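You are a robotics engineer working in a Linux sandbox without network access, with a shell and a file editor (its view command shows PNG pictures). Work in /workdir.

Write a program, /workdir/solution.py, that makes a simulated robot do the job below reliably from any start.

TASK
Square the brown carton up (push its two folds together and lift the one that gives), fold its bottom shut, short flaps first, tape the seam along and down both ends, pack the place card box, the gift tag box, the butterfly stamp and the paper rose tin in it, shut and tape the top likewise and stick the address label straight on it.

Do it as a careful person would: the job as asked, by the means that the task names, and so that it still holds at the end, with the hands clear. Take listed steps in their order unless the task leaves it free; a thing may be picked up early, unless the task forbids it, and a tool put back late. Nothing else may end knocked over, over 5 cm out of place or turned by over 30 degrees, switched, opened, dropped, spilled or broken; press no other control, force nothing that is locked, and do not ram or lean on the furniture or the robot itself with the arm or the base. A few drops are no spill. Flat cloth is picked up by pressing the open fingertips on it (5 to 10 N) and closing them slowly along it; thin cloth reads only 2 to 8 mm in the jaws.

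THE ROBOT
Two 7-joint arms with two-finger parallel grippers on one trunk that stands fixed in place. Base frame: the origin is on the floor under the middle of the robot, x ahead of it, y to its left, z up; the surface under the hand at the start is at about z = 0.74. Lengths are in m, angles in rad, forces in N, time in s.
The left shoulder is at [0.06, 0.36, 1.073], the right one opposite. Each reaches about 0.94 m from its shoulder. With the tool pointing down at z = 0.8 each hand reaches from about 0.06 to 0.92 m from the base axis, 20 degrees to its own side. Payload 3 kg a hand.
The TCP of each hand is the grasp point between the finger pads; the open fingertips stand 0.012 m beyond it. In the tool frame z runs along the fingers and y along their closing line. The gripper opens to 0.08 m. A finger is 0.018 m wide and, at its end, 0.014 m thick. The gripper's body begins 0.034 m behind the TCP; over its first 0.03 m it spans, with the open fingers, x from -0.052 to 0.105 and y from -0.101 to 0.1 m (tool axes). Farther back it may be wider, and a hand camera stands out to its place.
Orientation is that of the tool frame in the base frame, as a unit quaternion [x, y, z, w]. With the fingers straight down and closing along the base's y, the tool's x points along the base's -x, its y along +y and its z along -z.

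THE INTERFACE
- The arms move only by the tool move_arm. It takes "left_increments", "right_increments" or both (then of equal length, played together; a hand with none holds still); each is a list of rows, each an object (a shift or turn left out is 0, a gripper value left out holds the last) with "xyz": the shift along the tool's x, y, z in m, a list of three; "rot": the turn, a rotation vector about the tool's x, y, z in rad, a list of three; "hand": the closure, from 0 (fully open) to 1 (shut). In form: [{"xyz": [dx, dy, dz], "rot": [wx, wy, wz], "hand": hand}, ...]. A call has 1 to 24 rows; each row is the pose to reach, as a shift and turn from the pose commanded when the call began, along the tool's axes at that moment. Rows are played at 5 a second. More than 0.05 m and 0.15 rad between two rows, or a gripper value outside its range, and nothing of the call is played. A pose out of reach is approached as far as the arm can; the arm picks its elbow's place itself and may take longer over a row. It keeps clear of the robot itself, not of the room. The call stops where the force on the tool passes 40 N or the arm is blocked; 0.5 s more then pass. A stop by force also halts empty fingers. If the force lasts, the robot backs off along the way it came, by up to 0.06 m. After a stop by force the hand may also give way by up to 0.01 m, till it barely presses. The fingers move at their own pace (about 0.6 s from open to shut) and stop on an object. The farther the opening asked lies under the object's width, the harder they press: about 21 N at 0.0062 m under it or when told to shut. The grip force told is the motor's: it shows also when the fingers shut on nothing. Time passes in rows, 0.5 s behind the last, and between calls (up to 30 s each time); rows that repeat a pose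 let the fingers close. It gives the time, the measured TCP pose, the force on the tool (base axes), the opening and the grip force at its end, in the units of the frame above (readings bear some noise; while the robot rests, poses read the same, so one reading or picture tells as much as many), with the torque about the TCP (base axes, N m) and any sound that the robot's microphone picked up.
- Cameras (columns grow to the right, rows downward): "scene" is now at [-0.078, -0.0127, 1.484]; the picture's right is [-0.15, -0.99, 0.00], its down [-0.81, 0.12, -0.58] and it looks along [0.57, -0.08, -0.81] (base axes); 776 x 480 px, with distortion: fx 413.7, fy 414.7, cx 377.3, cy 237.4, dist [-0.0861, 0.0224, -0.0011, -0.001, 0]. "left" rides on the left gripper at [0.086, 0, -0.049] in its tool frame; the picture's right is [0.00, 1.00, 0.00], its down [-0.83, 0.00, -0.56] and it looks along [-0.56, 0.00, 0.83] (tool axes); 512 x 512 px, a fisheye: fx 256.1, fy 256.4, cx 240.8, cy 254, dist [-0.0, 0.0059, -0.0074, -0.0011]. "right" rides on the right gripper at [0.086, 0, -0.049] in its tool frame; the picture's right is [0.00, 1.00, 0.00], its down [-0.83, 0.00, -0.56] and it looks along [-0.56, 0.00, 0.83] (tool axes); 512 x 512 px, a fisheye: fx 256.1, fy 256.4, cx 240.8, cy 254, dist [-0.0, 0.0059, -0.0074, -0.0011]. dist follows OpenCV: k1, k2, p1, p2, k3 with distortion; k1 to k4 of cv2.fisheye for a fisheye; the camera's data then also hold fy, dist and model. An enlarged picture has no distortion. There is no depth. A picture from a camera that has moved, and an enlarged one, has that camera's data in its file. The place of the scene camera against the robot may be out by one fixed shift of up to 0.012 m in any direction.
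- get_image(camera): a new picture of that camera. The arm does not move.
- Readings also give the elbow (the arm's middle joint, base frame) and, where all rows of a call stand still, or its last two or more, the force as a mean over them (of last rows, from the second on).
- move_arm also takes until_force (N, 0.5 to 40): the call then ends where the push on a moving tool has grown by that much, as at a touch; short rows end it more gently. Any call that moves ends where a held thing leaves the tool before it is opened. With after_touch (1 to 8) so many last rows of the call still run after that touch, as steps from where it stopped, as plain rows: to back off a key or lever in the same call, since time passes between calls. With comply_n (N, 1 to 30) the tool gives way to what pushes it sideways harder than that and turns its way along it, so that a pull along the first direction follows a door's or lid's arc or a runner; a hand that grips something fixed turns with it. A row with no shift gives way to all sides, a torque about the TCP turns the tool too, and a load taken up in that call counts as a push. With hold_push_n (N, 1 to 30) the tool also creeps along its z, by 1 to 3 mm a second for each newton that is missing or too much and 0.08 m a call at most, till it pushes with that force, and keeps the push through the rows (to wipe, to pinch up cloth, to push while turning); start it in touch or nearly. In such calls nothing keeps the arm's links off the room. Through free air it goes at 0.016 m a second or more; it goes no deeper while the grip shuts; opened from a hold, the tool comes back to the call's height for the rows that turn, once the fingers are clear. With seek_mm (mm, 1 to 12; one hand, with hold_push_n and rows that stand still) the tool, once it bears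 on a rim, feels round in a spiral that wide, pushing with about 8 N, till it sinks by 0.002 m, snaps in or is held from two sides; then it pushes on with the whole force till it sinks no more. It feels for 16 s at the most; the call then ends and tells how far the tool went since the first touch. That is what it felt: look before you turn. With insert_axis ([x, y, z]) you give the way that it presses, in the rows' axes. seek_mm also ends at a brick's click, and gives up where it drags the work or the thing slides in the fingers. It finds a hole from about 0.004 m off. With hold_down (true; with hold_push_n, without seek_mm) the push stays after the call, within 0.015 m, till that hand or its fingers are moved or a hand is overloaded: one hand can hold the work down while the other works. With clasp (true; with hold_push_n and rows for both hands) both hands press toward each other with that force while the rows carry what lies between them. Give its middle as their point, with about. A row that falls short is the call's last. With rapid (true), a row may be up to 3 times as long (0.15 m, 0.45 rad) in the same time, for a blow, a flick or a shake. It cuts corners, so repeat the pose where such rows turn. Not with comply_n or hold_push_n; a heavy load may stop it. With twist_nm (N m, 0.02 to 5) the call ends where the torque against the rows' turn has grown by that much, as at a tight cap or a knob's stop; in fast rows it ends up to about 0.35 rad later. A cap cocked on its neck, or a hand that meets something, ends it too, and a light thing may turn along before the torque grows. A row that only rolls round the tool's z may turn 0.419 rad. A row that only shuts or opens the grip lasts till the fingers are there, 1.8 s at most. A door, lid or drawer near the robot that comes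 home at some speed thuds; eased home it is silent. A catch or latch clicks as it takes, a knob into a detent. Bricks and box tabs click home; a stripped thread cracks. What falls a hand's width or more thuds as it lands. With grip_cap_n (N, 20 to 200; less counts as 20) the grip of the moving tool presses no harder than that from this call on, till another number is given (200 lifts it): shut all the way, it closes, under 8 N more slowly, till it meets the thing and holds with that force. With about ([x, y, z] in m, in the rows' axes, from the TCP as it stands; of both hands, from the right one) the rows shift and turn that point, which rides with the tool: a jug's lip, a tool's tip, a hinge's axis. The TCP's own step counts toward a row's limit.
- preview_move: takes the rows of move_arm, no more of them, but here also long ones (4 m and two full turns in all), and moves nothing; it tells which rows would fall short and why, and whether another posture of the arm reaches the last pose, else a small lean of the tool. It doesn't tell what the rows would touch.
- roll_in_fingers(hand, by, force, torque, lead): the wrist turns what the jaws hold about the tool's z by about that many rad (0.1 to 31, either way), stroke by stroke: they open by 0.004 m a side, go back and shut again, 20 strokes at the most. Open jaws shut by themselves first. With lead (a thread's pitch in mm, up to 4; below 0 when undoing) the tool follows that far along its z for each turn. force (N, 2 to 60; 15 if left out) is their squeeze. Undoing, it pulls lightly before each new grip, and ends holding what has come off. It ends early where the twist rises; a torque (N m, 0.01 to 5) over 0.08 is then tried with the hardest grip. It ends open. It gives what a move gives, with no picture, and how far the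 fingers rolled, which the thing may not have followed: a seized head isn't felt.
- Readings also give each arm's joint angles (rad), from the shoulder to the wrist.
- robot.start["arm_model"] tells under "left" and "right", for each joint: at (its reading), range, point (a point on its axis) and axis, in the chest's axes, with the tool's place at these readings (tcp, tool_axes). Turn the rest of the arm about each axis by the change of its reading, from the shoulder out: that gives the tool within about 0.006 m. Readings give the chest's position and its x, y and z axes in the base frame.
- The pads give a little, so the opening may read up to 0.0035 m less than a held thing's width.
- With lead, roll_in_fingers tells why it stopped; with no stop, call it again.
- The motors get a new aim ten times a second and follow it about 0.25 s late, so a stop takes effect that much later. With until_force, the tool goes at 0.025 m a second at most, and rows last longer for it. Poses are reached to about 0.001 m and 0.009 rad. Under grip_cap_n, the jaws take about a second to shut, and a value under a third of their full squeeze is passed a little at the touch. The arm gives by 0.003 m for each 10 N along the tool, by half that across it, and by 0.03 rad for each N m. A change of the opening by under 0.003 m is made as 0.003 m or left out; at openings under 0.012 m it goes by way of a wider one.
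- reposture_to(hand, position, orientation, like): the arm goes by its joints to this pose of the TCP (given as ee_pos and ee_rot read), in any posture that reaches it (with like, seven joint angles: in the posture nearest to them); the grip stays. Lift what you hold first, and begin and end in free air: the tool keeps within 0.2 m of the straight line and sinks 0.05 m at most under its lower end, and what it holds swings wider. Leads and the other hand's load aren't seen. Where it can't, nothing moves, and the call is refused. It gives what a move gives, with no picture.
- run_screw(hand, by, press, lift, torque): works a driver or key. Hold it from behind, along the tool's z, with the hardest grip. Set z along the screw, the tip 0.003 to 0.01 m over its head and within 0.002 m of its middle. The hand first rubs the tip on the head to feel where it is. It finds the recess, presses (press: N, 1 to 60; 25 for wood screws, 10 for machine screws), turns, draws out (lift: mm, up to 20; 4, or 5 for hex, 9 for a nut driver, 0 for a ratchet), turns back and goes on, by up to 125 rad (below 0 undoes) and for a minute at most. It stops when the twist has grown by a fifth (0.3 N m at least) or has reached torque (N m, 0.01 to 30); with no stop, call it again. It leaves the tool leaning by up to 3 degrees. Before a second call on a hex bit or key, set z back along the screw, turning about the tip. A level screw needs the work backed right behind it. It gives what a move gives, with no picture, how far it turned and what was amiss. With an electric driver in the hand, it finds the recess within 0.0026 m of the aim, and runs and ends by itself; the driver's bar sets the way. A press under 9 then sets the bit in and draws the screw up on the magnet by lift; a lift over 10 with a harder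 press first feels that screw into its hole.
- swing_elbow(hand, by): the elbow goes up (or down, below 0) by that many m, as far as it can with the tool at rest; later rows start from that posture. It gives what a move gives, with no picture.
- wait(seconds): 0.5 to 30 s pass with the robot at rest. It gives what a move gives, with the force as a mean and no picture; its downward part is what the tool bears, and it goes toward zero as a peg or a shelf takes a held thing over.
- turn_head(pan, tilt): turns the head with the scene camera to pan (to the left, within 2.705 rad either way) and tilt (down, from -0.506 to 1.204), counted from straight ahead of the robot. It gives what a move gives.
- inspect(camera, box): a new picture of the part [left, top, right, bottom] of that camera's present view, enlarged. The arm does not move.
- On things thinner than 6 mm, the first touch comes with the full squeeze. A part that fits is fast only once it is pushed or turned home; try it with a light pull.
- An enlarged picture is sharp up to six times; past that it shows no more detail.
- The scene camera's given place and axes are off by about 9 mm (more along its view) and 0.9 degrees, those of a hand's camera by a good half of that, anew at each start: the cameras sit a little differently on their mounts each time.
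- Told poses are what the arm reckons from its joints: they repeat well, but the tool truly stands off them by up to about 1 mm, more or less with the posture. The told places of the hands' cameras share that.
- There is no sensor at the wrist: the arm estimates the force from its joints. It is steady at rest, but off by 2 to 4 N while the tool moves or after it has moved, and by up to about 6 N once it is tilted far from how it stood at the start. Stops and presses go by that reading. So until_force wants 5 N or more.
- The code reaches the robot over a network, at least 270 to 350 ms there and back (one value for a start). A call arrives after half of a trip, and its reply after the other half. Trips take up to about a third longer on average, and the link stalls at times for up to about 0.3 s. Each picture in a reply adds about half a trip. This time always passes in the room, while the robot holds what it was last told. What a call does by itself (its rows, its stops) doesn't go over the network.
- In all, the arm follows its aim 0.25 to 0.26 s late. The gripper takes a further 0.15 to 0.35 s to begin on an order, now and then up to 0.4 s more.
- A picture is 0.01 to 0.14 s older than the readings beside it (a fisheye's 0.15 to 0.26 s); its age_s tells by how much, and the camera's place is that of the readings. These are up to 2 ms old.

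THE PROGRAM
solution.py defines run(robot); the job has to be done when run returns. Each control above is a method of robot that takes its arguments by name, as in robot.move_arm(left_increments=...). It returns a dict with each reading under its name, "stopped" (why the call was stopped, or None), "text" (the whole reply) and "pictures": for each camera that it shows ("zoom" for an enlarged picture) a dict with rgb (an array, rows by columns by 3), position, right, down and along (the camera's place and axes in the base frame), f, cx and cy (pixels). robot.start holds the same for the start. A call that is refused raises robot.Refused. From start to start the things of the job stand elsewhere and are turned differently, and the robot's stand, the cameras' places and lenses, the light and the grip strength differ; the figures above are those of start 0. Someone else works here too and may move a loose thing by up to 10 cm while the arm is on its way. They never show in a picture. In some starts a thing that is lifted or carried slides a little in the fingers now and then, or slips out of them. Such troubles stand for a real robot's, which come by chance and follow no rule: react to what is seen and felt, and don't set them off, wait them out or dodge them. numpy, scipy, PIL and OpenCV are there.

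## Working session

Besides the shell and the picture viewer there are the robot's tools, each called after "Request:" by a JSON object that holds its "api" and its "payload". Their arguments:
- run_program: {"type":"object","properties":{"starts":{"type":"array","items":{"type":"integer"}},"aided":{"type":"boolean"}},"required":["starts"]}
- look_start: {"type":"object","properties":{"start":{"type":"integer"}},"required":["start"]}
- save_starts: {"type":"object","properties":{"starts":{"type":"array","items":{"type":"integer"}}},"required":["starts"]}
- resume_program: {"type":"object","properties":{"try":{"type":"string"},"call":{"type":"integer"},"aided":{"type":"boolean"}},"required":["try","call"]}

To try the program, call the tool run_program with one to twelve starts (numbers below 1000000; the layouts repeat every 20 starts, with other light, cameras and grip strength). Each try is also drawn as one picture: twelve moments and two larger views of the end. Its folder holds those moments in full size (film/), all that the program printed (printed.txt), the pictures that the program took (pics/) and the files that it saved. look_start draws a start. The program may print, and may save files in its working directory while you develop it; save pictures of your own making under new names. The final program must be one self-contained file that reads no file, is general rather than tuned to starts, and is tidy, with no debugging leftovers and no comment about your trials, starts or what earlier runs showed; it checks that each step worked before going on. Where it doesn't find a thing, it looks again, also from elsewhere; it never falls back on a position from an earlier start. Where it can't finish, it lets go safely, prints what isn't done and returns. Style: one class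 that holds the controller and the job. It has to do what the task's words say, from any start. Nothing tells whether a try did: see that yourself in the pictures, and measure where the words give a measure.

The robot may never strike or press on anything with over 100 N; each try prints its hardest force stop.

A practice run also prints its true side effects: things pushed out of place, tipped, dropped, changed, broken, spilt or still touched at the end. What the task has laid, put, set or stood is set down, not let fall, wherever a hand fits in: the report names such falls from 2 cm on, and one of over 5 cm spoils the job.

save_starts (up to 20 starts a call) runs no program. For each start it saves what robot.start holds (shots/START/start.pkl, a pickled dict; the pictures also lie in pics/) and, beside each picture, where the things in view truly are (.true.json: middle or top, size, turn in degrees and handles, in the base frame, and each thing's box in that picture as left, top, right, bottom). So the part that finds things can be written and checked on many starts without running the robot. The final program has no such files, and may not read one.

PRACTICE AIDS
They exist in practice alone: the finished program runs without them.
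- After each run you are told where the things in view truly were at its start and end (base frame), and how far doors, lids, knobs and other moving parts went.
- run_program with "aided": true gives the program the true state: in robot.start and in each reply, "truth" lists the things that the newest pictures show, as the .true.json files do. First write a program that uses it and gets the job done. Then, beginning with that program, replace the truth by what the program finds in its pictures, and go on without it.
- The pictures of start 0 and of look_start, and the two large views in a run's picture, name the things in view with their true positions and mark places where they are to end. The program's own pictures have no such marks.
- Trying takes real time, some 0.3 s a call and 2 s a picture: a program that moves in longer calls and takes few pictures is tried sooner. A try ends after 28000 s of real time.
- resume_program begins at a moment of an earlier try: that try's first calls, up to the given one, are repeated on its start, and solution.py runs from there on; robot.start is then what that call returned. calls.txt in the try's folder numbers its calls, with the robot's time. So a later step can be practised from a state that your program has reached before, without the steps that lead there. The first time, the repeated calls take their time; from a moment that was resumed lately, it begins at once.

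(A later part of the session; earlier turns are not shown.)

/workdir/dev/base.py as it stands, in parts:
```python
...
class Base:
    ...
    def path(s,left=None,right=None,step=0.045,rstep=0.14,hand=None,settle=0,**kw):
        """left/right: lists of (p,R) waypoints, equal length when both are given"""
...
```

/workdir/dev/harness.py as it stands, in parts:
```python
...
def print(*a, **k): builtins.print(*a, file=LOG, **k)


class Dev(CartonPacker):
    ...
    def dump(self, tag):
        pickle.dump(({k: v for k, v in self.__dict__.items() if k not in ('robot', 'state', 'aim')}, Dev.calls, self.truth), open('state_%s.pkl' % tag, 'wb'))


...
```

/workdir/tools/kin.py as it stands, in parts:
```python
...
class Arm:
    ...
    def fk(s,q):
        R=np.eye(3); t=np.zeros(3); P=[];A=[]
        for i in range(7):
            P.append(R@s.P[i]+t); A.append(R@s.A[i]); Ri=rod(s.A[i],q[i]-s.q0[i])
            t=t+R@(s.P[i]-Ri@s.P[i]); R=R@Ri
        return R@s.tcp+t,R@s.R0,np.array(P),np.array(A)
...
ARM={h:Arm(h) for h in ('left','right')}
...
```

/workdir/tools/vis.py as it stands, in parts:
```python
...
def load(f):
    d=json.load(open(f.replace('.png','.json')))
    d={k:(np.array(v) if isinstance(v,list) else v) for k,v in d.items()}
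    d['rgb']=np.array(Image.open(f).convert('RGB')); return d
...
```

```bash
cd /workdir && cat > tools/jl.py <<'EOF'
import sys,glob,pickle; sys.path.insert(0,'/workdir/tools')
import numpy as np
from kin import *
np.set_printoptions(precision=3,suppress=True,linewidth=200)
def calls(pat='080*'):
    out=[]
    for f in sorted(glob.glob('/workdir/runs/%s/joints.pkl'%pat)):
        L,am=pickle.load(open(f,'rb'))
        for c in L:
            if c['control']!='move_arm' or c['stopped']: continue
            for h in ARM:
                rows=c['k'].get(h+'_increments')
                if not rows: continue
                q0,p,quat=c['before'][h]; R=Rot.from_quat(quat)
                P=[(p+R.apply(r['xyz']),R*Rot.from_rotvec(r['rot'])) for r in rows]
                out.append(dict(run=f.split('/')[-2],n=c['n'],h=h,q0=np.array(q0),q1=np.array(c['after'][h][0]),P=[(p,R)]+P,dt=c['dt'],stack=c['stack'],f=c['after'][h][4],two=sum(k.endswith('_increments') for k in c['k'])==2,k=c['k']))
    return out
def jac(h,q):
    pc,Rc,P,A=ARM[h].fk(q); return pc,Rc,np.r_[np.cross(A,pc-P).T,A.T]
def null(h,q):
    J=jac(h,q)[2]; n=np.linalg.svd(J)[2][-1]; return n
def minnorm(h,q,P,W=np.ones(7),sub=2):
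    q=q.copy(); p0,R0,_=jac(h,q); off=p0-P[0][0]
    for p,R in P[1:]:
        for _ in range(3):
            pc,Rc,J=jac(h,q); e=np.r_[p+off-pc,Rot.from_matrix(R.as_matrix()@Rc.T).as_rotvec()]
            q+=W*(J.T@np.linalg.solve((J*W)@J.T+1e-6*np.eye(6),e))
    return q
if __name__=='__main__':
    C=calls(); print(len(C)); k=0
    for c in C:
        L=sum(np.linalg.norm(a[0]-b[0])+0.2*(a[1].inv()*b[1]).magnitude() for a,b in zip(c['P'],c['P'][1:]))
        if L<1e-6 and np.abs(c['q1']-c['q0']).max()>0.004 and k<25: k+=1; print(c['run'],c['n'],c['h'],len(c['P'])-1,c['q0'],c['q1']-c['q0'],c['stack'][-3:])
    print(sum(1 for c in C if all(np.allclose(a[0],c['P'][0][0]) for a in c['P'])))
EOF
python3 tools/jl.py | cut -c1-200
```

```text
4114
080_start31 17 right 1 [-1.59   0.538  1.695  2.042 -0.567  1.23   0.337] [ 0.003 -0.004 -0.004 -0.002  0.     0.002  0.003] ['survey', 'rest', 'move']
080_start31 111 right 4 [-1.236  1.148  1.117  2.344 -2.304  0.834 -1.522] [ 0.002 -0.003  0.    -0.002  0.004  0.002 -0.002] ['grasp', 'grip', 'move']
080_start31 331 left 4 [-0.951  0.918  0.888  1.988 -0.579  1.018  0.871] [ 0.002  0.     0.    -0.002  0.005  0.003  0.003] ['grasp', 'grip', 'move']
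080_start31 427 right 4 [-1.157  1.026  1.059  2.33  -2.292  0.742 -1.433] [-0.002  0.     0.     0.    -0.001  0.002  0.004] ['grasp', 'grip', 'move']
080_start31 451 right 4 [-0.595  0.611  0.555  2.236 -2.356  0.36  -0.93 ] [ 0.003 -0.002 -0.003  0.     0.01  -0.006 -0.007] ['put_gun_down', 'grip', 'move']
080_start31 509 right 4 [-1.15   1.028  1.058  2.323 -2.288  0.749 -1.424] [ 0.003 -0.002 -0.002 -0.003  0.009 -0.002 -0.004] ['grasp', 'grip', 'move']
080_start31 533 right 4 [-0.616  0.627  0.574  2.231 -2.33   0.368 -0.965] [ 0.002  0.    -0.002 -0.002  0.005 -0.003 -0.005] ['put_gun_down', 'grip', 'move']
080_start32 112 right 4 [-0.649  0.578  0.953  2.552 -1.143  0.51   1.147] [-0.002  0.001  0.    -0.002  0.     0.001 -0.004] ['grasp', 'grip', 'move']
080_start32 206 right 4 [-0.97   1.1    1.183  2.677 -2.372  1.103 -1.199] [ 0.001  0.     0.    -0.001  0.004  0.002  0.003] ['grasp', 'grip', 'move']
080_start32 230 right 4 [-2.161 -0.4    2.707  2.473 -2.559  0.26  -0.042] [ 0.     0.002 -0.002 -0.002 -0.001 -0.005 -0.002] ['put_gun_down', 'grip', 'move']
080_start32 422 right 4 [-0.552  0.475  0.86   2.611 -1.042  0.403  1.213] [ 0.    -0.004  0.     0.002  0.     0.     0.002] ['grasp', 'grip', 'move']
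080_start33 146 right 4 [-2.175 -0.358  2.59   2.587 -2.424  0.286 -0.037] [ 0.    -0.003  0.    -0.002  0.    -0.005  0.002] ['put_gun_down', 'grip', 'move']
080_start33 292 left 4 [-1.45   0.88   1.112  2.529 -0.803  0.965  0.979] [-0.002 -0.002  0.     0.002  0.002 -0.005  0.004] ['grasp', 'grip', 'move']
080_start33 307 left 4 [-1.822  0.963  1.187  2.608 -1.077  1.077  0.935] [ 0.002  0.    -0.004  0.    -0.002 -0.002  0.   ] ['grasp', 'grip', 'move']
080_start33 329 left 4 [-0.604  0.648  1.063  2.313 -0.541  1.031  0.632] [ 0.002  0.001 -0.004  0.    -0.002 -0.001  0.002] ['set_down', 'grip', 'move']
080_start33 404 right 4 [-2.166 -0.365  2.58   2.58  -2.391  0.284 -0.045] [ 0.002 -0.002 -0.004 -0.002  0.003 -0.001 -0.006] ['put_gun_down', 'grip', 'move']
080_start33 515 right 4 [-1.285  1.391  1.079  2.676 -2.459  0.78  -2.18 ] [ 0.    -0.002  0.     0.     0.005  0.     0.   ] ['grasp', 'grip', 'move']
080_start33 521 right 4 [-0.885  0.656  1.089  2.714 -2.236  0.89  -0.761] [-0.002 -0.002  0.002 -0.002  0.009 -0.007 -0.005] ['put_gun_down', 'grip', 'move']
080_start33 548 left 4 [ 0.4    1.382  1.005  1.286 -1.773  0.405 -3.325] [ 0.    -0.003  0.    -0.001 -0.005 -0.002  0.007] ['peel_label', 'grip', 'move']
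080_start34 17 left 1 [-1.58   0.545  1.691  2.037 -0.578  1.244  0.347] [-0.003  0.     0.004  0.002 -0.001 -0.001  0.002] ['survey', 'rest', 'move']
080_start34 17 right 1 [-1.576  0.585  1.702  2.039 -0.614  1.255  0.365] [ 0.003 -0.004 -0.002 -0.002  0.     0.002  0.   ] ['survey', 'rest', 'move']
080_start34 123 right 4 [-1.368  1.068  1.112  2.677 -2.517  0.763 -1.553] [ 0.001 -0.002  0.    -0.001  0.005  0.     0.   ] ['grasp', 'grip', 'move']
080_start34 147 right 4 [-1.314  0.984  1.098  2.663 -2.527  0.707 -1.47 ] [-0.002  0.     0.     0.002 -0.002 -0.004  0.002] ['put_gun_down', 'grip', 'move']
080_start34 205 right 4 [-1.351  1.045  1.11   2.672 -2.508  0.757 -1.529] [ 0.002  0.     0.     0.002 -0.004  0.004  0.005] ['grasp', 'grip', 'move']
080_start34 228 right 4 [-1.26   0.911  1.082  2.651 -2.532  0.67  -1.379] [ 0.002 -0.002  0.     0.     0.005 -0.002 -0.002] ['put_gun_down', 'grip', 'move']
357
```

```bash
cd /workdir && cat > tools/j2.py <<'EOF'
from jl import *
C=calls(); D=[]
for c in C[::2]:
    L=sum(np.linalg.norm(a[0]-b[0])+0.2*(a[1].inv()*b[1]).magnitude() for a,b in zip(c['P'],c['P'][1:]))
    if L<1e-4 or np.linalg.norm(c['f'])>8: continue
    q=minnorm(c['h'],c['q0'],c['P']); n=null(c['h'],c['q1']); r=c['q1']-q
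    D.append((c,L,r@n,n,np.linalg.norm(r-(r@n)*n)))
pickle.dump(D,open('/tmp/D.pkl','wb'))
a=np.array([(d[1],len(d[0]['P'])-1,abs(d[2]),d[4],np.linalg.norm(d[0]['q1']-d[0]['q0'])) for d in D])
for lo,hi in ((0,0.005),(0.005,0.02),(0.02,0.06),(0.06,0.15),(0.15,0.4),(0.4,3)):
    k=(a[:,0]>=lo)&(a[:,0]<hi); print(lo,hi,k.sum(),'rows',np.median(a[k,1]),'null res',np.percentile(a[k,2],(50,90,99)),'other',np.percentile(a[k,3],(50,90,99)),'move',np.median(a[k,4]))
for d in sorted(D,key=lambda d:-abs(d[2]))[:12]: c=d[0]; print(c['h'],len(c['P'])-1,'%.2f %.2f'%(d[1],d[2]),np.round(c['q0'],1),np.round(c['q1'],1),c['stack'][-4:-1])
EOF
cd tools && python3 j2.py | cut -c1-200
```

```text
0 0.005 301 rows 1.0 null res [0.001 0.002 0.003] other [0.007 0.013 0.019] move 0.007810249675906761
0.005 0.02 108 rows 4.0 null res [0.003 0.007 0.033] other [0.011 0.019 0.067] move 0.051869196627945174
0.02 0.06 313 rows 5.0 null res [0.009 0.028 0.212] other [0.008 0.021 0.047] move 0.15187824070616576
0.06 0.15 393 rows 4.0 null res [0.009 0.043 0.404] other [0.009 0.018 0.252] move 0.3312310371930746
0.15 0.4 303 rows 9.0 null res [0.019 0.285 1.549] other [0.009 0.026 0.73 ] move 0.846224556486043
0.4 3 306 rows 15.0 null res [0.038 0.294 2.631] other [0.011 0.043 2.981] move 1.5085260833193572
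right 16 0.65 -32.27 [-1.6  1.2  1.7  2.2  0.   1.6 -2.8] [-1.3  0.8  1.1  2.5 -2.3  0.6 -1.4] ['tape_half', 'stroke', 'put_gun_down']
right 19 1.15 3.08 [-1.6  0.6  1.7  2.  -0.6  1.2  0.4] [ 1.6  1.5 -1.9  1.3  1.6  1.9  2.1] ['attempt', 'smooth_label', 'hover']
right 19 1.15 3.01 [-1.6  0.6  1.7  2.  -0.6  1.2  0.4] [ 1.6  1.4 -1.8  1.3  1.5  1.9  2.1] ['attempt', 'smooth_label', 'hover']
right 19 0.99 2.66 [-1.6  0.6  1.7  2.  -0.6  1.3  0.4] [ 1.7  1.  -1.2  1.8  1.1  1.2  2. ] ['attempt', 'smooth_label', 'hover']
left 20 0.35 2.39 [-0.5  0.4  0.8  2.1 -0.3  1.   0.3] [ 1.1  0.2 -0.8  2.   0.1  1.2 -0.1] ['spread_flaps', 'leave', 'rest']
right 13 0.48 2.15 [-1.1  0.4  1.4  2.8 -2.1  0.8 -0.8] [ 0.1 -0.2 -0.2  2.5 -0.5  0.3 -2.6] ['attempt', 'tidy_gun', 'rest']
left 19 0.36 2.00 [-0.1  0.2  0.4  2.2 -0.1  0.9  0.1] [ 1.4  0.1 -1.1  2.1  0.1  1.1 -0. ] ['spread_flaps', 'leave', 'rest']
right 16 0.24 -1.58 [0.6 0.2 0.1 2.6 0.4 0.3 1.9] [ 1.7  0.3 -0.9  2.3  0.4  0.7  2.1] ['attempt', 'square_up', 'play']
right 6 0.23 -1.55 [-0.8  0.2  0.9  2.7 -0.6  0.3  0.5] [-0.6 -0.7  0.8  2.6  0.5  1.1 -0.4] ['grasp', 'hover', 'rise']
right 16 0.24 1.54 [0.3 0.2 0.2 2.6 0.3 0.3 1.8] [ 1.4  0.2 -0.7  2.4  0.2  0.6  2.1] ['attempt', 'square_up', 'play']
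left 20 0.19 -1.29 [-0.7  0.8  1.2  2.  -0.6  1.5  0.5] [-0.   0.4  0.3  2.  -0.2  0.8  0.2] ['attempt', 'spread_flaps', 'play']
right 15 0.61 1.27 [ 0.9  0.4 -0.3  2.5  0.4  0.3  1.9] [ 1.8  0.1 -1.9  2.1  0.1  1.1  1.5] ['open_folds', 'slide_flat', 'rest']
```

```bash
cd /workdir/tools && cat > j3.py <<'EOF'
from jl import *
D=pickle.load(open('/tmp/D.pkl','rb'))
D=[d for d in D if 0.02<d[1]<0.2 and np.abs(d[0]['q1']-d[0]['q0']).max()<0.6 and abs(d[0]['q0'][1])>0.25]
y=np.array([d[2] for d in D]); print(len(D),np.abs(y).mean())
def feats(d,kind):
    c=d[0]; qm=(c['q0']+c['q1'])/2; n=null(c['h'],qm); n*=np.sign(n@d[3]); dq=c['q1']-c['q0']; lim=ARM[c['h']].lim; rows=len(c['P'])-1
    s={'rows':rows,'len':d[1],'dq':np.linalg.norm(dq)}
    if kind=='W': return n*dq
    if kind[0]=='rest': return np.r_[n*qm,n]*s[kind[1]]
    if kind[0]=='lim':
        u=(qm-lim.mean(1))/(lim[:,1]-lim[:,0])*2; return np.r_[n*u**kind[2]]*s[kind[1]]
    if kind[0]=='elbow':
        P0=ARM[c['h']].fk(qm)[2][3]; P1=ARM[c['h']].fk(qm+1e-3*n)[2][3]; return (P1-P0)*1e3*(1,1 if c['h']=='left' else -1,1)*s[kind[1]]
def fit(kinds):
    F=np.array([np.concatenate([feats(d,k) for k in kinds]) for d in D]); w=np.ones(len(y))
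    for _ in range(15):
        b=np.linalg.lstsq(F*w[:,None],y*w,rcond=None)[0]; r=y-F@b; w=1/np.sqrt(np.abs(r)+0.003)
    print(kinds,'res %.4f med %.4f'%(np.abs(r).mean(),np.median(np.abs(r))),np.round(b,4)); return r
fit(['W'])
for s in ('rows','len','dq'):
    fit([('rest',s)]); fit([('lim',s,1)]); fit([('lim',s,5)]); fit([('elbow',s)])
EOF
python3 j3.py | cut -c1-200
```

```text
669 0.022077550752572745
['W'] res 0.0069 med 0.0017 [0.944 1.005 1.047 0.86  1.012 0.98  0.988]
[('rest', 'rows')] res 0.0211 med 0.0097 [ 0.002 -0.005 -0.005  0.018  0.004  0.002  0.     0.     0.004  0.002 -0.04   0.    -0.002 -0.001]
[('lim', 'rows', 1)] res 0.0217 med 0.0101 [-0.    -0.004 -0.005  0.008  0.007 -0.005  0.002]
[('lim', 'rows', 5)] res 0.0211 med 0.0091 [-0.012 -0.007 -0.02   0.008  0.017 -0.02  -0.003]
[('elbow', 'rows')] res 0.0220 med 0.0089 [-0.003  0.001  0.003]
[('rest', 'len')] res 0.0206 med 0.0090 [ 0.128 -0.425 -0.361  0.739  0.385  0.032  0.169  0.159  0.356  0.289 -1.823  0.175 -0.07  -0.068]
[('lim', 'len', 1)] res 0.0212 med 0.0099 [-0.016 -0.274 -0.516  1.653  0.827 -0.342  0.343]
[('lim', 'len', 5)] res 0.0211 med 0.0095 [-1.588 -1.394 -1.439  5.018  4.109 -8.464 -0.355]
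[('elbow', 'len')] res 0.0220 med 0.0085 [ 0.029  0.017 -0.114]
[('rest', 'dq')] res 0.0203 med 0.0090 [ 0.019 -0.146 -0.077  0.309  0.096 -0.026  0.045  0.029  0.1    0.071 -0.645  0.096  0.068  0.041]
[('lim', 'dq', 1)] res 0.0210 med 0.0098 [-0.04  -0.086 -0.079  0.482  0.227 -0.151  0.042]
[('lim', 'dq', 5)] res 0.0208 med 0.0097 [-0.382 -0.457 -0.322  1.441  0.801 -2.282 -0.077]
[('elbow', 'dq')] res 0.0219 med 0.0083 [ 0.018 -0.004 -0.063]
```

```bash
cd /workdir/tools && cat > j4.py <<'EOF'
from jl import *
D=pickle.load(open('/tmp/D.pkl','rb'))
D=[d for d in D if 0.02<d[1]<0.2 and np.abs(d[0]['q1']-d[0]['q0']).max()<0.5 and abs(d[0]['q0'][1])>0.25]
F=[]
for d in D:
    c=d[0]; qm=(c['q0']+c['q1'])/2; n=null(c['h'],qm); n*=np.sign(n@d[3]); F.append(n*(c['q1']-c['q0']))
F=np.array(F); w=np.ones(len(F))
for _ in range(20):
    b=np.linalg.lstsq(F[:,1:]*w[:,None],-F[:,0]*w,rcond=None)[0]; r=F@np.r_[1,b]; w=1/np.sqrt(np.abs(r)+0.002)
print(b,np.abs(r).mean(),np.median(np.abs(r)),np.abs(F.sum(1)).mean(),np.median(np.abs(F.sum(1))))
seen=set()
for i in np.argsort(-np.abs(F.sum(1)))[:90]:
    d=D[i]; c=d[0]; key=(c['h'],*c['stack'][-3:-1])
    if key in seen: continue
    seen.add(key); e0=ARM[c['h']].fk(c['q0'])[2][3]; e1=ARM[c['h']].fk(c['q1'])[2][3]
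    print(c['h'][0],len(c['P'])-1,'L%.2f'%d[1],np.round(c['q0'],1),'res',np.round(d[2]*d[3],2),'e',np.round(e1,2),'dt%.1f'%c['dt'],c['stack'][-3:-1])
EOF
python3 j4.py | sed 's/  */ /g' | cut -c1-200
```

```text
[ 0.255 -0.214 -1.012 0.3 0.511 0.431] 0.01174112229011504 0.006578429752735542 0.017325911231496367 0.008239782716381233
l 9 L0.09 [-0.5 0.8 0.9 1.9 -0.7 1. 0.4] res [ 0.25 -0.11 -0.28 0.01 0.18 -0.05 -0.12] e [0.25 0.39 1.34] dt3.1 ['spread_flaps', 'play']
r 12 L0.12 [ 0.4 0.3 0.1 2.1 -0. 0.7 2. ] res [ 0.23 0.02 -0.24 -0. 0.18 0.01 -0.12] e [ 0.23 -0.21 1.31] dt4.0 ['square_up', 'play']
l 3 L0.06 [-0.4 0.3 0.7 2.1 -0.3 0.9 0.2] res [ 0.19 -0.03 -0.2 0.01 0.12 -0.02 -0.08] e [0.25 0.35 1.34] dt2.0 ['fold_long_flaps', 'play']
l 6 L0.16 [-1. 1.5 1.8 2. -0.9 1.3 -0.9] res [ 0.02 -0.19 -0.07 0.02 0.18 -0.14 -0.1 ] e [0.29 0.59 1.1 ] dt2.3 ['lay_label', 'hover']
r 2 L0.06 [0.3 0.3 0.2 2.4 0.2 0.4 2. ] res [ 0.14 -0. -0.12 -0.01 0.18 0.02 -0.13] e [ 0.25 -0.25 1.31] dt1.7 ['open_folds', 'play']
r 24 L0.18 [-1.1 1.3 1.6 1.9 -0.1 1.6 -2.6] res [ 0.02 -0.13 -0.05 0. 0.1 -0.01 -0.09] e [ 0.25 -0.63 1.09] dt5.8 ['stroke', 'roll']
l 2 L0.05 [-0. 0.4 0.3 2.4 0.1 0.4 1.9] res [ 0.08 -0.01 -0.06 -0. 0.11 0.01 -0.08] e [0.28 0.32 1.31] dt2.0 ['open_folds', 'play']
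r 3 L0.11 [ 1.6 0.4 -0.9 2.1 0.5 0.8 2. ] res [ 0.11 0.06 -0.12 -0. 0.07 0.01 -0.05] e [ 0.11 -0.27 1.38] dt1.4 ['square_up', 'shift']
r 3 L0.06 [-2.1 -0.4 2.6 2.6 -2.4 0.3 -0. ] res [ 0.08 -0.01 -0.07 -0. -0. -0.01 0.01] e [ 0.14 -0.3 1.38] dt1.6 ['put_gun_down', 'shift']
r 5 L0.02 [ 1.6 1.4 -1.8 1.3 1.5 1.9 2.1] res [-0.02 0.06 -0.07 -0. 0.08 0.05 -0. ] e [ 0.14 -0.05 1.14] dt2.4 ['let_go', 'shift']
r 4 L0.03 [-1.3 -1.5 1.6 1.7 1.5 1.5 2.1] res [ 0. -0.07 -0.05 -0. 0.06 0.06 -0. ] e [ 0.06 -0.03 1.08] dt1.6 ['smooth_label', 'play']
r 4 L0.08 [-1.3 -0.3 2.4 2. -0.4 0.8 1.6] res [ 0.05 -0.02 -0.05 0. 0.06 -0.01 -0.04] e [ 0.07 -0.14 1.32] dt3.5 ['spread_flaps', 'play']
r 5 L0.03 [-2.3 -0.3 2.6 2.4 -2.4 0.1 -0.3] res [ 0.05 -0.01 -0.04 -0.01 -0.03 -0.01 0.05] e [ 0.22 -0.24 1.33] dt1.8 ['put_gun_down', 'play']
l 9 L0.06 [-1.1 1.4 1.4 2.2 -1. 1. -1. ] res [ 0.01 -0.05 -0.02 0.01 0.04 -0.04 -0.02] e [0.3 0.58 1.1 ] dt2.6 ['lay_label', 'play']
r 3 L0.12 [-1.3 -1.5 1.4 1.6 1.5 1.7 2.1] res [-0.01 -0.04 -0.03 -0. 0.04 0.03 -0. ] e [ 0.07 -0.03 1.1 ] dt1.0 ['let_go', 'rest']
l 6 L0.06 [-0.6 0.3 0.3 2.4 1. 1.6 -0.4] res [ 0.04 -0.01 -0.04 -0. 0.01 0.02 -0.01] e [0.25 0.45 1.32] dt2.8 ['roll_over', 'play']
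r 2 L0.06 [-1.4 0.4 1.7 2.8 -1.9 0.6 -0.9] res [-0.02 0.03 0.02 0. -0. 0.03 -0.02] e [ 0.22 -0.46 1.34] dt1.7 ['grasp', 'play']
r 4 L0.07 [-1.2 -1.4 1.7 2.2 1.5 1.4 1.3] res [-0.01 0.03 0.01 -0. -0.02 -0.03 -0. ] e [ 0.05 -0.03 1.09] dt2.5 ['slide_flat', 'play']
r 8 L0.07 [-2.2 1.4 1.3 2.6 -2. 0.7 -1.2] res [ 0.01 -0.03 -0. -0. 0. -0.03 0.02] e [-0.04 -0.67 1.09] dt2.9 ['peel_label', 'play']
r 7 L0.03 [-0.1 0.4 0.4 2.4 1.9 1.2 1.1] res [ 0.03 -0.01 -0.03 0. 0.01 0.01 0. ] e [ 0.28 -0.34 1.31] dt2.2 ['roll_over', 'play']
r 2 L0.10 [-1.3 -0.3 2.3 2.1 -0.3 0.8 1.6] res [ 0.03 -0. -0.03 0. 0.01 -0. -0.01] e [ 0.08 -0.24 1.38] dt1.4 ['fold_long_flaps', 'play']
l 6 L0.02 [-0.9 1.3 1.1 2.3 0.5 0.3 0.9] res [-0.01 0.01 0. 0. -0.03 -0.01 0.02] e [0.29 0.58 1.13] dt2.1 ['square_up', 'play']
r 21 L0.13 [-0.4 0.4 0.9 2.4 0.8 0.2 -0.1] res [-0. 0. 0. 0. -0. -0. 0.] e [ 0.29 -0.31 1.3 ] dt5.0 ['fold_short_flaps', 'play']
l 3 L0.07 [-1.2 0.5 1.4 1.8 -0.5 1.5 0. ] res [ 0. 0.01 0. -0. -0.01 0. 0.01] e [0.14 0.47 1.37] dt1.6 ['leave', 'rest']
l 9 L0.13 [-1.2 0.6 1.5 2.2 -0.6 1.2 0.5] res [ 0.01 -0.01 -0.01 0. 0.01 -0.01 -0.01] e [0.26 0.48 1.3 ] dt3.7 ['pack', 'set_down']
l 21 L0.13 [-1.2 1.1 1.3 2.3 -0.8 0.9 0.3] res [ 0.01 -0.01 -0.01 0. 0.02 -0.01 -0.01] e [0.28 0.57 1.19] dt5.0 ['fold_short_flaps', 'play']
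l 8 L0.04 [-0.9 1.2 0.8 1.1 -0.5 1.6 0.7] res [-0.01 0.01 0.02 -0. -0.02 0.01 0.01] e [0.3 0.57 1.13] dt2.4 ['grasp', 'play']
r 4 L0.06 [-1.8 -0.4 2.4 2.1 0.4 0.8 -1.7] res [ 0.02 -0.01 -0.02 -0. 0.01 0. -0.01] e [ 0.14 -0.21 1.35] dt1.6 ['turn_on', 'play']
r 22 L0.10 [-0.6 0.8 1.3 2.2 -1.1 0.3 -1.5] res [-0.01 0.02 0.01 -0. -0.02 0.02 0.01] e [ 0.32 -0.43 1.25] dt5.8 ['lay_label', 'play']
l 14 L0.13 [-1.1 0.6 1.3 1.8 -0.7 1.2 0.4] res [-0. -0.01 -0. 0. 0.01 -0. -0.01] e [0.14 0.51 1.35] dt4.5 ['survey', 'rest']
r 14 L0.13 [-0.5 0.3 0.9 2.8 -1.1 0.3 0.5] res [ 0.02 -0.01 -0.01 0. 0.01 -0.01 -0.01] e [ 0.25 -0.4 1.34] dt3.6 ['slide_gun', 'play']
l 4 L0.06 [-1. 1.1 1.5 1.9 -1.1 1.3 -1.6] res [ 0. -0.02 -0.01 0. 0.01 -0.01 -0. ] e [0.29 0.54 1.2 ] dt2.7 ['turn_on', 'play']
r 3 L0.12 [-1.7 0.7 1.4 2.4 -1.8 0.6 -0.1] res [ 0.02 0.04 -0.01 -0. -0.03 0.04 0.01] e [ 0.05 -0.57 1.32] dt1.5 ['peel_label', 'rise']
r 5 L0.11 [-1. 0.4 1.8 2.2 -0.5 1.1 -0.2] res [-0.01 0.02 0.01 -0. -0.02 0.01 0.02] e [ 0.21 -0.37 1.36] dt2.3 ['taped', 'hover']
```

```bash
cd /workdir; wc -l src/*; cat src/00_head.py src/10_move.py
```

```text
  230 src/00_head.py
  151 src/10_move.py
   83 src/20_see.py
  154 src/22_find.py
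   51 src/25_room.py
  117 src/30_poses.py
  223 src/40_carton.py
  170 src/50_tape.py
   36 src/60_pack.py
   81 src/70_label.py
   72 src/90_run.py
 1368 total
"""Squares up, tapes, packs and labels a carton with two arms.

Lengths are in m and angles in degrees (joint angles in rad). A hand's pose is (position, Rotation) and a step
is {hand: pose}. A thing's place is (x, y, z, yaw), with z the level that it stands on. The carton's own frame
has y along its seam, so that x points away from the robot at a yaw of 0.
"""
import re

import cv2
import numpy as np
from scipy.ndimage import map_coordinates, median_filter
from scipy.optimize import least_squares
from scipy.spatial.transform import Rotation

X, Y, Z = np.eye(3)
SIDE = {'left': 1, 'right': -1}
OTHER = {'left': 'right', 'right': 'left'}
AXES = ('right', 'down', 'along')
TABLE = 0.74
SHOULDER = np.array([0.06, 0.36, 1.073])  # the left one
END, FLANK = 0.113, 0.078  # half the carton's length and width
BOTTOM_UP, UPRIGHT = 0.127, 0.053  # how high the middle of its walls is, standing on its flaps or on its bottom
HINGE, LID = 0.0465, 0.053  # how far the short flaps' creases and the shut flaps' faces are from that middle
FEEDER = 0.075  # how high the label lies in its own frame
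SPREAD = 44  # how far long flaps lean out after they have been bent level
TIP, TIP_EDGE, WRIST = np.array([(0, 0, 0.0123), (0.0088, 0, 0.0123), (0, 0, -0.207)])  # in the tool frame


def unit(v):
    return np.asarray(v, float) / np.linalg.norm(v)


def turn(axis, angle):
    return Rotation.from_rotvec(unit(axis) * np.radians(angle))


def heading(yaw):
    return turn(Z, yaw).apply(X)


def wrap(angle, period=360):
    return (angle + period / 2) % period - period / 2


def frame(z, x):
    """The tool frame with its fingers along z and its camera toward x."""
    z = unit(z)
    x = unit(x - z * (x @ z))
    return Rotation.from_matrix(np.c_[x, np.cross(z, x), z])


DOWN = frame(-Z, -X)


def bring(part, point, attitude):
    """The pose that brings a part of the tool to a point."""
    return np.asarray(point, float) - attitude.apply(part), attitude


def blend(pose, other, share):
    """The pose at a share of the straight way from one pose to another."""
    spin = (pose[1].inv() * other[1]).as_rotvec()
    return pose[0] + share * (other[0] - pose[0]), pose[1] * Rotation.from_rotvec(share * spin)


def apart(place, other):
    """The distance between places, with a degree of yaw counted as 2 mm."""
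    return np.linalg.norm((place - other) * (1, 1, 0, 0.002), axis=-1)


def spot(place, points):
    """Points of a thing's frame in the base frame."""
    return place[:3] + turn(Z, place[3]).apply(points)


def placed(place, step):
    """A step of a thing's frame in the base frame."""
    return {hand: (spot(place, point), turn(Z, place[3]) * attitude) for hand, (point, attitude) in step.items()}


def within(place, inner):
    """A place of a thing's frame in the base frame."""
    return np.append(spot(place, inner[:3]), place[3] + inner[3])


def shifted(step, shift):
    return {hand: (point + shift, attitude) for hand, (point, attitude) in step.items()}


def wrist(hand, pose):
    """Where the wrist is from its shoulder."""
    return pose[0] + pose[1].apply(WRIST) - SHOULDER * (1, SIDE[hand], 1)


def overhead(step, height=1.05):
    """A step raised to a height, and drawn forward or inward where a wrist would be too near a shoulder."""
    raised = {}
    for hand, (point, attitude) in step.items():
        x, y, _ = wrist(hand, (point, attitude))
        clear_x, clear_y = np.sqrt(np.maximum(0.36 ** 2 - np.square([y, x]), 0))
        forward, inward = max(clear_x - x, 0), max(clear_y - SIDE[hand] * y - 2 * SHOULDER[1], 0)
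        raised[hand] = (point + (forward, SIDE[hand] * inward, max(height - point[2], 0)), attitude)
    return raised


def edge(start, end, z, drop=0.0, count=8):
    """Outline rows (point, outward normal, height of the face below) of an edge with the thing on its left."""
    (x0, y0), (x1, y1) = start, end
    normal = unit([y1 - y0, x0 - x1, 0])
    return np.array([[x0 + (x1 - x0) * t, y0 + (y1 - y0) * t, z, *normal, drop]
                     for t in (np.arange(count) + 1) / (count + 1)])


def block(x0, x1, y0, y1, z, drop=0.0, count=8):
    corners = [(x0, y0), (x1, y0), (x1, y1), (x0, y1)]
    return np.vstack([edge(corners[i - 1], corners[i], z, drop, count) for i in range(4)])


def disc(x, y, radius, z, drop=0.0, count=24):
    normals = [heading(360 * k / count) for k in range(count)]
    return np.array([[x + radius * n[0], y + radius * n[1], z, *n, drop] for n in normals])


def lying(reach, *angles):
    """Corners of the carton on its side, for each angle of its end walls. Its middle counts where it is held."""
    return [np.array([(x, y - 0.8 * up[1], 0.003 + z) + k * up for x in (-BOTTOM_UP, reach) for k in (0, 1)
                      for y, z in ((-END, 0), (END, 0), (-0.108, 0.006 * k - 0.003), (0.108, 0.006 * k - 0.003))])
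            for up in (turn(X, -angle).apply(-0.15 * Y) for angle in angles)]


def standing(mid, fold):
    """Corners of the standing carton with its long flaps folded in by an angle, for each shear that it may have."""
    rim = (0.0765 - 0.075 * np.sin(np.radians(fold)), 0.108, mid + 0.051 + 0.075 * np.cos(np.radians(fold)))
    corners = [rim] + [(x, y, z) for x, y in ((FLANK, 0.108), (0.073, END)) for z in (0.002, mid + 0.05)]
    if fold <= 0:
        corners.append((0.072, END, mid + 0.122))
    return [np.array([(a * x, b * y + shear * a * x, z) for x, y, z in corners for a in (-1, 1) for b in (-1, 1)])
            for shear in (-0.04, 0, 0.04)]


def leaning(outline, angle):
    """An outline drawn on a sheet that rises along x at that angle."""
    rise = turn(Y, -angle)
    return np.c_[rise.apply(outline[:, :3]), rise.apply(outline[:, 3:6]), outline[:, 6]]


# What is looked for: its colour and its outline in its own frame.
LOOKS = {
    'flat carton': ('brown', np.vstack([
        edge((0.127, -0.26), (0.127, -0.04), 0.011, 0.008, 9), edge((0.127, -0.04), (0.127, 0.11), 0.004, 0.004, 6),
        edge((-0.127, 0.11), (-0.127, -0.11), 0.006, 0.006, 9), edge((-0.125, -0.11), (-0.125, -0.26), 0.009, 0.005, 6),
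        edge((0.05, 0.111), (-0.05, 0.111), 0.008, 0.008, 10), edge((-0.05, -0.261), (0.05, -0.261), 0.012, 0.008, 10)])),
    'gun': ('red', np.vstack([
        disc(0.1268, 0.026, 0.036, 0.054), edge((-0.055, -0.011), (0.07, -0.011), 0.04, 0.022),
        edge((0.07, 0.011), (-0.055, 0.011), 0.04, 0.022)])),
    'label': ('light', np.vstack([
        edge((-0.025, -0.038), (0.057, -0.038), 0.075), edge((0.057, -0.038), (0.057, 0.038), 0.075),
        edge((0.057, 0.038), (-0.025, 0.038), 0.075)])),
    'laid label': ('light', block(-0.057, 0.057, -0.038, 0.038, FEEDER)),
    'feeder': ('dark', block(-0.039, 0.079, -0.06, 0.06, 0.075, 0.075)),
    'board': ('dark', block(-0.095, 0.095, -0.13, 0.13, 0.006, 0.006)),
    'table edge': ('light', edge((0, 0.4), (0, -0.4), 0, count=40)),
    'leaflet': ('brown', leaning(np.vstack([
        disc(0.049, 0.104, 0.04, 0, count=12), block(0.006, 0.079, -0.146, -0.049, 0, count=3)]
        + [disc(0.138, y, 0.036, 0, count=10) for y in (0.15, 0.05, -0.05)]), 67)),
    'place card box': ('purple', block(-0.05, 0.05, -0.0275, 0.0275, 0.032, 0.032)),
    'gift tag box': ('green', block(-0.0425, 0.0425, -0.025, 0.025, 0.028, 0.028)),
    'butterfly stamp': ('brown', block(-0.025, 0.025, -0.025, 0.025, 0.026, 0.022)),
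    'paper rose tin': ('pink', disc(0, 0, 0.026, 0.032, 0.032)),
    'finger pads': ('dark', np.vstack([
        edge((0.0063, 0.041), (0.0063, 0.051), 0.0123, count=5), edge((-0.0055, 0.04), (0.0063, 0.04), 0.0123, count=5),
        edge((0.0063, -0.051), (0.0063, -0.041), 0.0123, count=5), edge((0.0063, -0.04), (-0.0055, -0.04), 0.0123, count=5)])),
}
# By how much each may be turned from where it is expected, and the least share of its outline that has to show.
SEARCH = {'flat carton': (40, 0.3), 'gun': (35, 0.45), 'label': (15, 0.6), 'feeder': (45, 0.35), 'board': (90, 0.35),
          'table edge': (15, 0.4), 'leaflet': (25, 0.15), 'place card box': (90, 0.35), 'gift tag box': (90, 0.22),
          'butterfly stamp': (45, 0.4), 'paper rose tin': (0, 0.35), 'carton': (30, 0.38), 'laid label': (30, 0.4)}
# Hue (degrees from red toward yellow) and the saturation from which a pixel counts fully.
HUES = {'brown': (31, 0.35), 'red': (0, 0.45), 'purple': (-94, 0.13), 'green': (90, 0.16), 'pink': (-24, 0.25)}

# What is packed, in order: its length, width and height.
GOODS = {'place card box': (0.1, 0.055, 0.032), 'gift tag box': (0.085, 0.05, 0.028),
         'butterfly stamp': (0.05, 0.05, 0.026), 'paper rose tin': (0.052, 0.052, 0.032)}

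# How each is packed: the hand's pitch, where it grips along the thing, and the thing's x and z in the carton.
# The hand fits in on the middle line only, and the short flaps swing in beside it, so the things are stacked.
STOWAGE = {'place card box': (30, 0.014, -0.012, 0.003), 'gift tag box': (25, 0, -0.012, 0.035),
           'butterfly stamp': (25, 0, -0.04, 0.063), 'paper rose tin': (10, 0, 0.016, 0.063)}

# How the carton is clasped for each quarter turn: its extent (x from, x to, z from, z to) about the middle of its
# walls, the point (x, z) on the end walls that is held, and the roll of the hands at the start.
STAND_UP = ((-0.127, 0.127, -0.078, 0.078), (-0.018, 0.045), -45)
LAY_DOWN = ((-0.078, 0.078, -0.127, 0.053), (-0.045, 0.018), -45)
SET_UPRIGHT = ((-0.127, 0.053, -0.078, 0.078), (-0.052, 0.046), -90)
# The hand's tilt and grasp point, in the gun's frame, at which the palm keeps the heavy nose from sinking.
GUN_HELD = (34.2, (0.057, 0, 0.0378))
GUN_SPAN = 0.29  # how far from its shoulder the wrist has to be for that
HANDLE = 0.022
ROLLER = np.array([0.2357, -0.0314, 0.029])
# The label's place in the carton's frame: along the seam, in the middle of the front flap, by then the far one.
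LABEL_PLACE = np.array([0.038, 0, UPRIGHT + LID - FEEDER, 90])

# Joint angles to aim for, from the shoulder out.
AT_REST = (-1.58, 0.59, 1.7, 2.04, -0.62, 1.26, 0.37)
ELBOW_UP = (0.0, -0.4, 0.0, 2.4, 0.0, 1.0, 2.0)
CLASPING = (-0.5, 0.4, 0.6, 2.4, 1.6, 1.3, -0.5)
AT_GUN = (-1.66, 0.85, 1.66, 2.63, -1.37, 0.85, -2.11)
PEELING = {'left': (-0.3, 0.8, 1.5, 2.1, -1.7, 0.7, -2.8), 'right': (-1.5, 0.5, 1.05, 2.55, -2.3, 0.0, 0.2)}
LAYING = {'left': AT_REST, 'right': (-0.8, 0.9, 1.5, 2.1, -0.9, 0.6, -1.7)}
POSTURES = (AT_REST, CLASPING, ELBOW_UP, AT_GUN, (0.0, -0.1, -0.3, 2.5, -2.6, -0.2, 0.9))

# The room that things take, as blocks (x from, x to, y from, y to, height) in their own frames.
BULK = {
    'gun': [(-0.063, 0.08, -0.012, 0.012, 0.044), (0.075, 0.179, 0.004, 0.048, 0.058),
            (0.09, 0.164, -0.012, 0.064, 0.058), (0.105, 0.149, -0.026, 0.078, 0.058), (0.16, 0.247, -0.044, 0.0, 0.056)],
    'flat carton': [(-0.127, 0.127, -0.26, 0.11, 0.012)],
    'carton': [(-FLANK, FLANK, -END, END, 0.22)],
    'site': [(-x, x, -y, y, 0) for x, y in ((0.137, 0.05), (0.1, 0.1), (0.05, 0.137))],
    'feeder': [(-0.057, 0.079, -0.06, 0.06, 0.077)],
    'board': [(-0.095, 0.095, -0.13, 0.13, 0.006)],
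    'table edge': [(-1, 0, -1, 1, 0)],
    'leaflet': [(0.014 * k, 0.2, -0.21, 0.21, 0.033 * (k + 1)) for k in range(8)],
    **{name: [(-a / 2, a / 2, -b / 2, b / 2, c)] for name, (a, b, c) in GOODS.items()},
}
# The hand and the wrist as balls (x, y, z, radius) in the tool frame.
HAND = np.array([(0, y, 0, 0.012) for y in (-0.025, 0.025)]
                + [(0, y, z, 0.026) for y in (-0.08, -0.04, 0, 0.04, 0.08) for z in (-0.057, -0.084)]
                + [(-0.036, 0, -0.055, 0.018), (0.09, 0, -0.065, 0.023)]
                + [(0, 0, -z, 0.045) for z in (0.13, 0.17, 0.21, 0.25)])


class CartonPacker:
    def __init__(self, robot):
        self.robot = robot
        self.state = dict(robot.start)
        self.aim = {hand: self.pose(hand) for hand in SIDE}
        self.places = {}
        self.whites = {}
        self.mounts = {camera: (np.zeros(3), Rotation.identity()) for camera in ('scene', *SIDE)}
        self.shapes = []
        self.held = {}  # what each hand carries or holds down
        self.stray = None  # what has slipped out of a hand and is not found yet
        self.scene = None
        self.gun_home = self.gun_left = None  # where the gun belongs, and where the hand last left it
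        self.gun_fell = False

    # ------------------------------------------------------------------ moving

    def call(self, control, **arguments):
        try:
            reply = getattr(self.robot, control)(**arguments)
        except self.robot.Refused as refusal:
            raise RuntimeError(f'{control} was refused: {refusal}') from refusal
        self.state.update(reply)
        return reply

    def pose(self, hand):
        return np.array(self.state[f'{hand}_ee_pos']), Rotation.from_quat(self.state[f'{hand}_ee_rot'])

    def force(self, hand):
        return np.array(self.state[f'{hand}_force'])

    def gap(self, hand):
        return self.state[f'{hand}_finger_gap']

    def arrived(self, hand):
        """Whether the hand is at its aim, allowing for how far the arm gives under load."""
        (point, attitude), (aim, aimed) = self.pose(hand), self.aim[hand]
        return (np.linalg.norm(point - aim) < 0.006 + np.linalg.norm(self.force(hand)) / 2200
                and (attitude.inv() * aimed).magnitude() < 0.08)

    def increments(self, hands, steps, **closure):
        """Steps as the robot takes them: from the present aim and along the tool's axes."""
        rows = {}
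        for hand in hands:
            origin, back = self.aim[hand][0], self.aim[hand][1].inv()
            rows[f'{hand}_increments'] = [
                {'xyz': back.apply(step[hand][0] - origin).tolist(), 'rot': (back * step[hand][1]).as_rotvec().tolist(),
                 **closure} for step in steps if hand in step]
        return rows

    def move(self, *steps, pace=0.045, gap=None, dwell=0, roughly=False, **options):
        """Goes through the steps in straight lines, pace m a row.

        Returns False if until_force ended it or if, going roughly, a hand fell short."""
        hands = [hand for hand in SIDE if any(hand in step for step in steps)]
        last, rows = {hand: self.aim[hand] for hand in hands}, []
        for step in steps:
            goal = {**last, **step}
            count = max(1, *(int(np.ceil(max(np.linalg.norm(goal[hand][0] - point) / pace,
                                             (attitude.inv() * goal[hand][1]).magnitude() / 0.14)))
                             for hand, (point, attitude) in last.items()))
            rows += [{hand: blend(last[hand], goal[hand], k / count) for hand in hands} for k in range(1, count + 1)]
            last = goal
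        rows += [last] * dwell
        closure = {} if gap is None else {'hand': 1 - gap / 0.08}
        for first in range(0, len(rows), 24):
            batch = rows[first:first + 24]
            stopped = self.call('move_arm', **self.increments(hands, batch, **closure), **options)['stopped'] or ''
            self.aim.update(batch[-1])
            short = [hand for hand in hands if not self.arrived(hand)]
            if stopped or short:
                self.aim.update({hand: self.pose(hand) for hand in hands})
            self.check_loads(stopped)
            if 'left the tool' in stopped:  # it was only brushed, not carried
                row = int(re.search(r'row (\d+)', stopped)[1])
                return self.move(*rows[first + row - 1:], pace=pace, gap=gap, roughly=roughly, **options)
            if 'until_force' in options if stopped else short and roughly:
                return False
            if stopped or short:
                raise RuntimeError(stopped or f'the {short[0]} hand fell short of its pose')
        return True

    def check_loads(self, stopped):
        """Raises if a thing has slipped out of a hand, and notes where that was."""
        widths = {'gun': HANDLE, **{name: size[1] for name, size in GOODS.items()}}
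        for hand, name in list(self.held.items()):
            if self.gap(hand) < widths.get(name, 0) - 0.008 or ('left the tool' in stopped and f'{hand} hand' in stopped):
                del self.held[hand]
                self.stray, self.places[name] = name, np.append(self.pose(hand)[0][:2], (TABLE, 0))
                raise RuntimeError(f'the {name} slipped out of the {hand} hand')

    def shift(self, hands, by, **options):
        return self.move(shifted({hand: self.aim[hand] for hand in hands}, by), **options)

    def grip(self, hand, gap, **options):
        self.move({hand: self.aim[hand]}, gap=gap, dwell=3, **options)

    def press(self, hand, direction, force, most):
        """Goes on along a direction until the hand is pushed back with that force, and tells how far it went."""
        free, gone = self.force(hand), 0.0
        while (missing := force - (free - self.force(hand)) @ direction) > 0:
            if gone > most:
                raise RuntimeError(f'the {hand} hand found nothing to press on')
            stride = np.clip(missing / 2200, 0.0008, 0.003)
            self.shift([hand], stride * direction)
            gone += stride
        return gone

    def repose(self, hand, pose, like):
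        """Goes through free air by the joints, into the posture nearest to the given one. Tells whether it can."""
        try:
            reply = self.robot.reposture_to(hand=hand, position=pose[0].tolist(), orientation=pose[1].as_quat().tolist(),
                                            like=list(like))
        except self.robot.Refused:
            return False
        self.state.update(reply)
        self.aim[hand] = self.pose(hand)
        self.check_loads(reply['stopped'] or '')
        if reply['stopped']:
            raise RuntimeError(reply['stopped'])
        return True

    def prepare(self, hand, pose, like, steps):
        """Goes to a pose in a posture, the given one if possible, from which the arm can take all the steps."""
        for posture in (like, *(other for other in POSTURES if other != like)):
            if (self.repose(hand, pose, posture)
                    and 'every row is in reach' in self.call('preview_move', **self.increments([hand], steps))['text']):
                return
        self.repose(hand, pose, like)

    def rise(self, hands, height=1.05):
        low = {hand: self.aim[hand] for hand in hands if self.aim[hand][0][2] < height - 0.005}
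        if low:
            self.move(overhead(low, height))

    def rest(self, hands=tuple(SIDE)):
        """Takes the empty hands up and to the sides, out of the scene camera's view of the work."""
        hands = [hand for hand in hands if hand not in self.held]
        if not hands:
            return
        homes = {hand: (np.array([0.6, 0.4 * SIDE[hand], 1.08]), DOWN) for hand in hands}
        self.move(*[overhead({hand: self.aim[hand] for hand in hands}, 1.08)] * 2,
                  {hand: (homes[hand][0], self.aim[hand][1]) for hand in hands}, roughly=True)
        for hand in hands:
            if self.aim[hand][0][2] < 1.0:
                self.move(overhead({hand: self.aim[hand]}, 1.08), roughly=True)
            if np.abs(np.array(self.state[f'{hand}_joint angles']) - AT_REST).max() > 0.6:
                self.repose(hand, homes[hand], AT_REST)
        self.move(homes)
```

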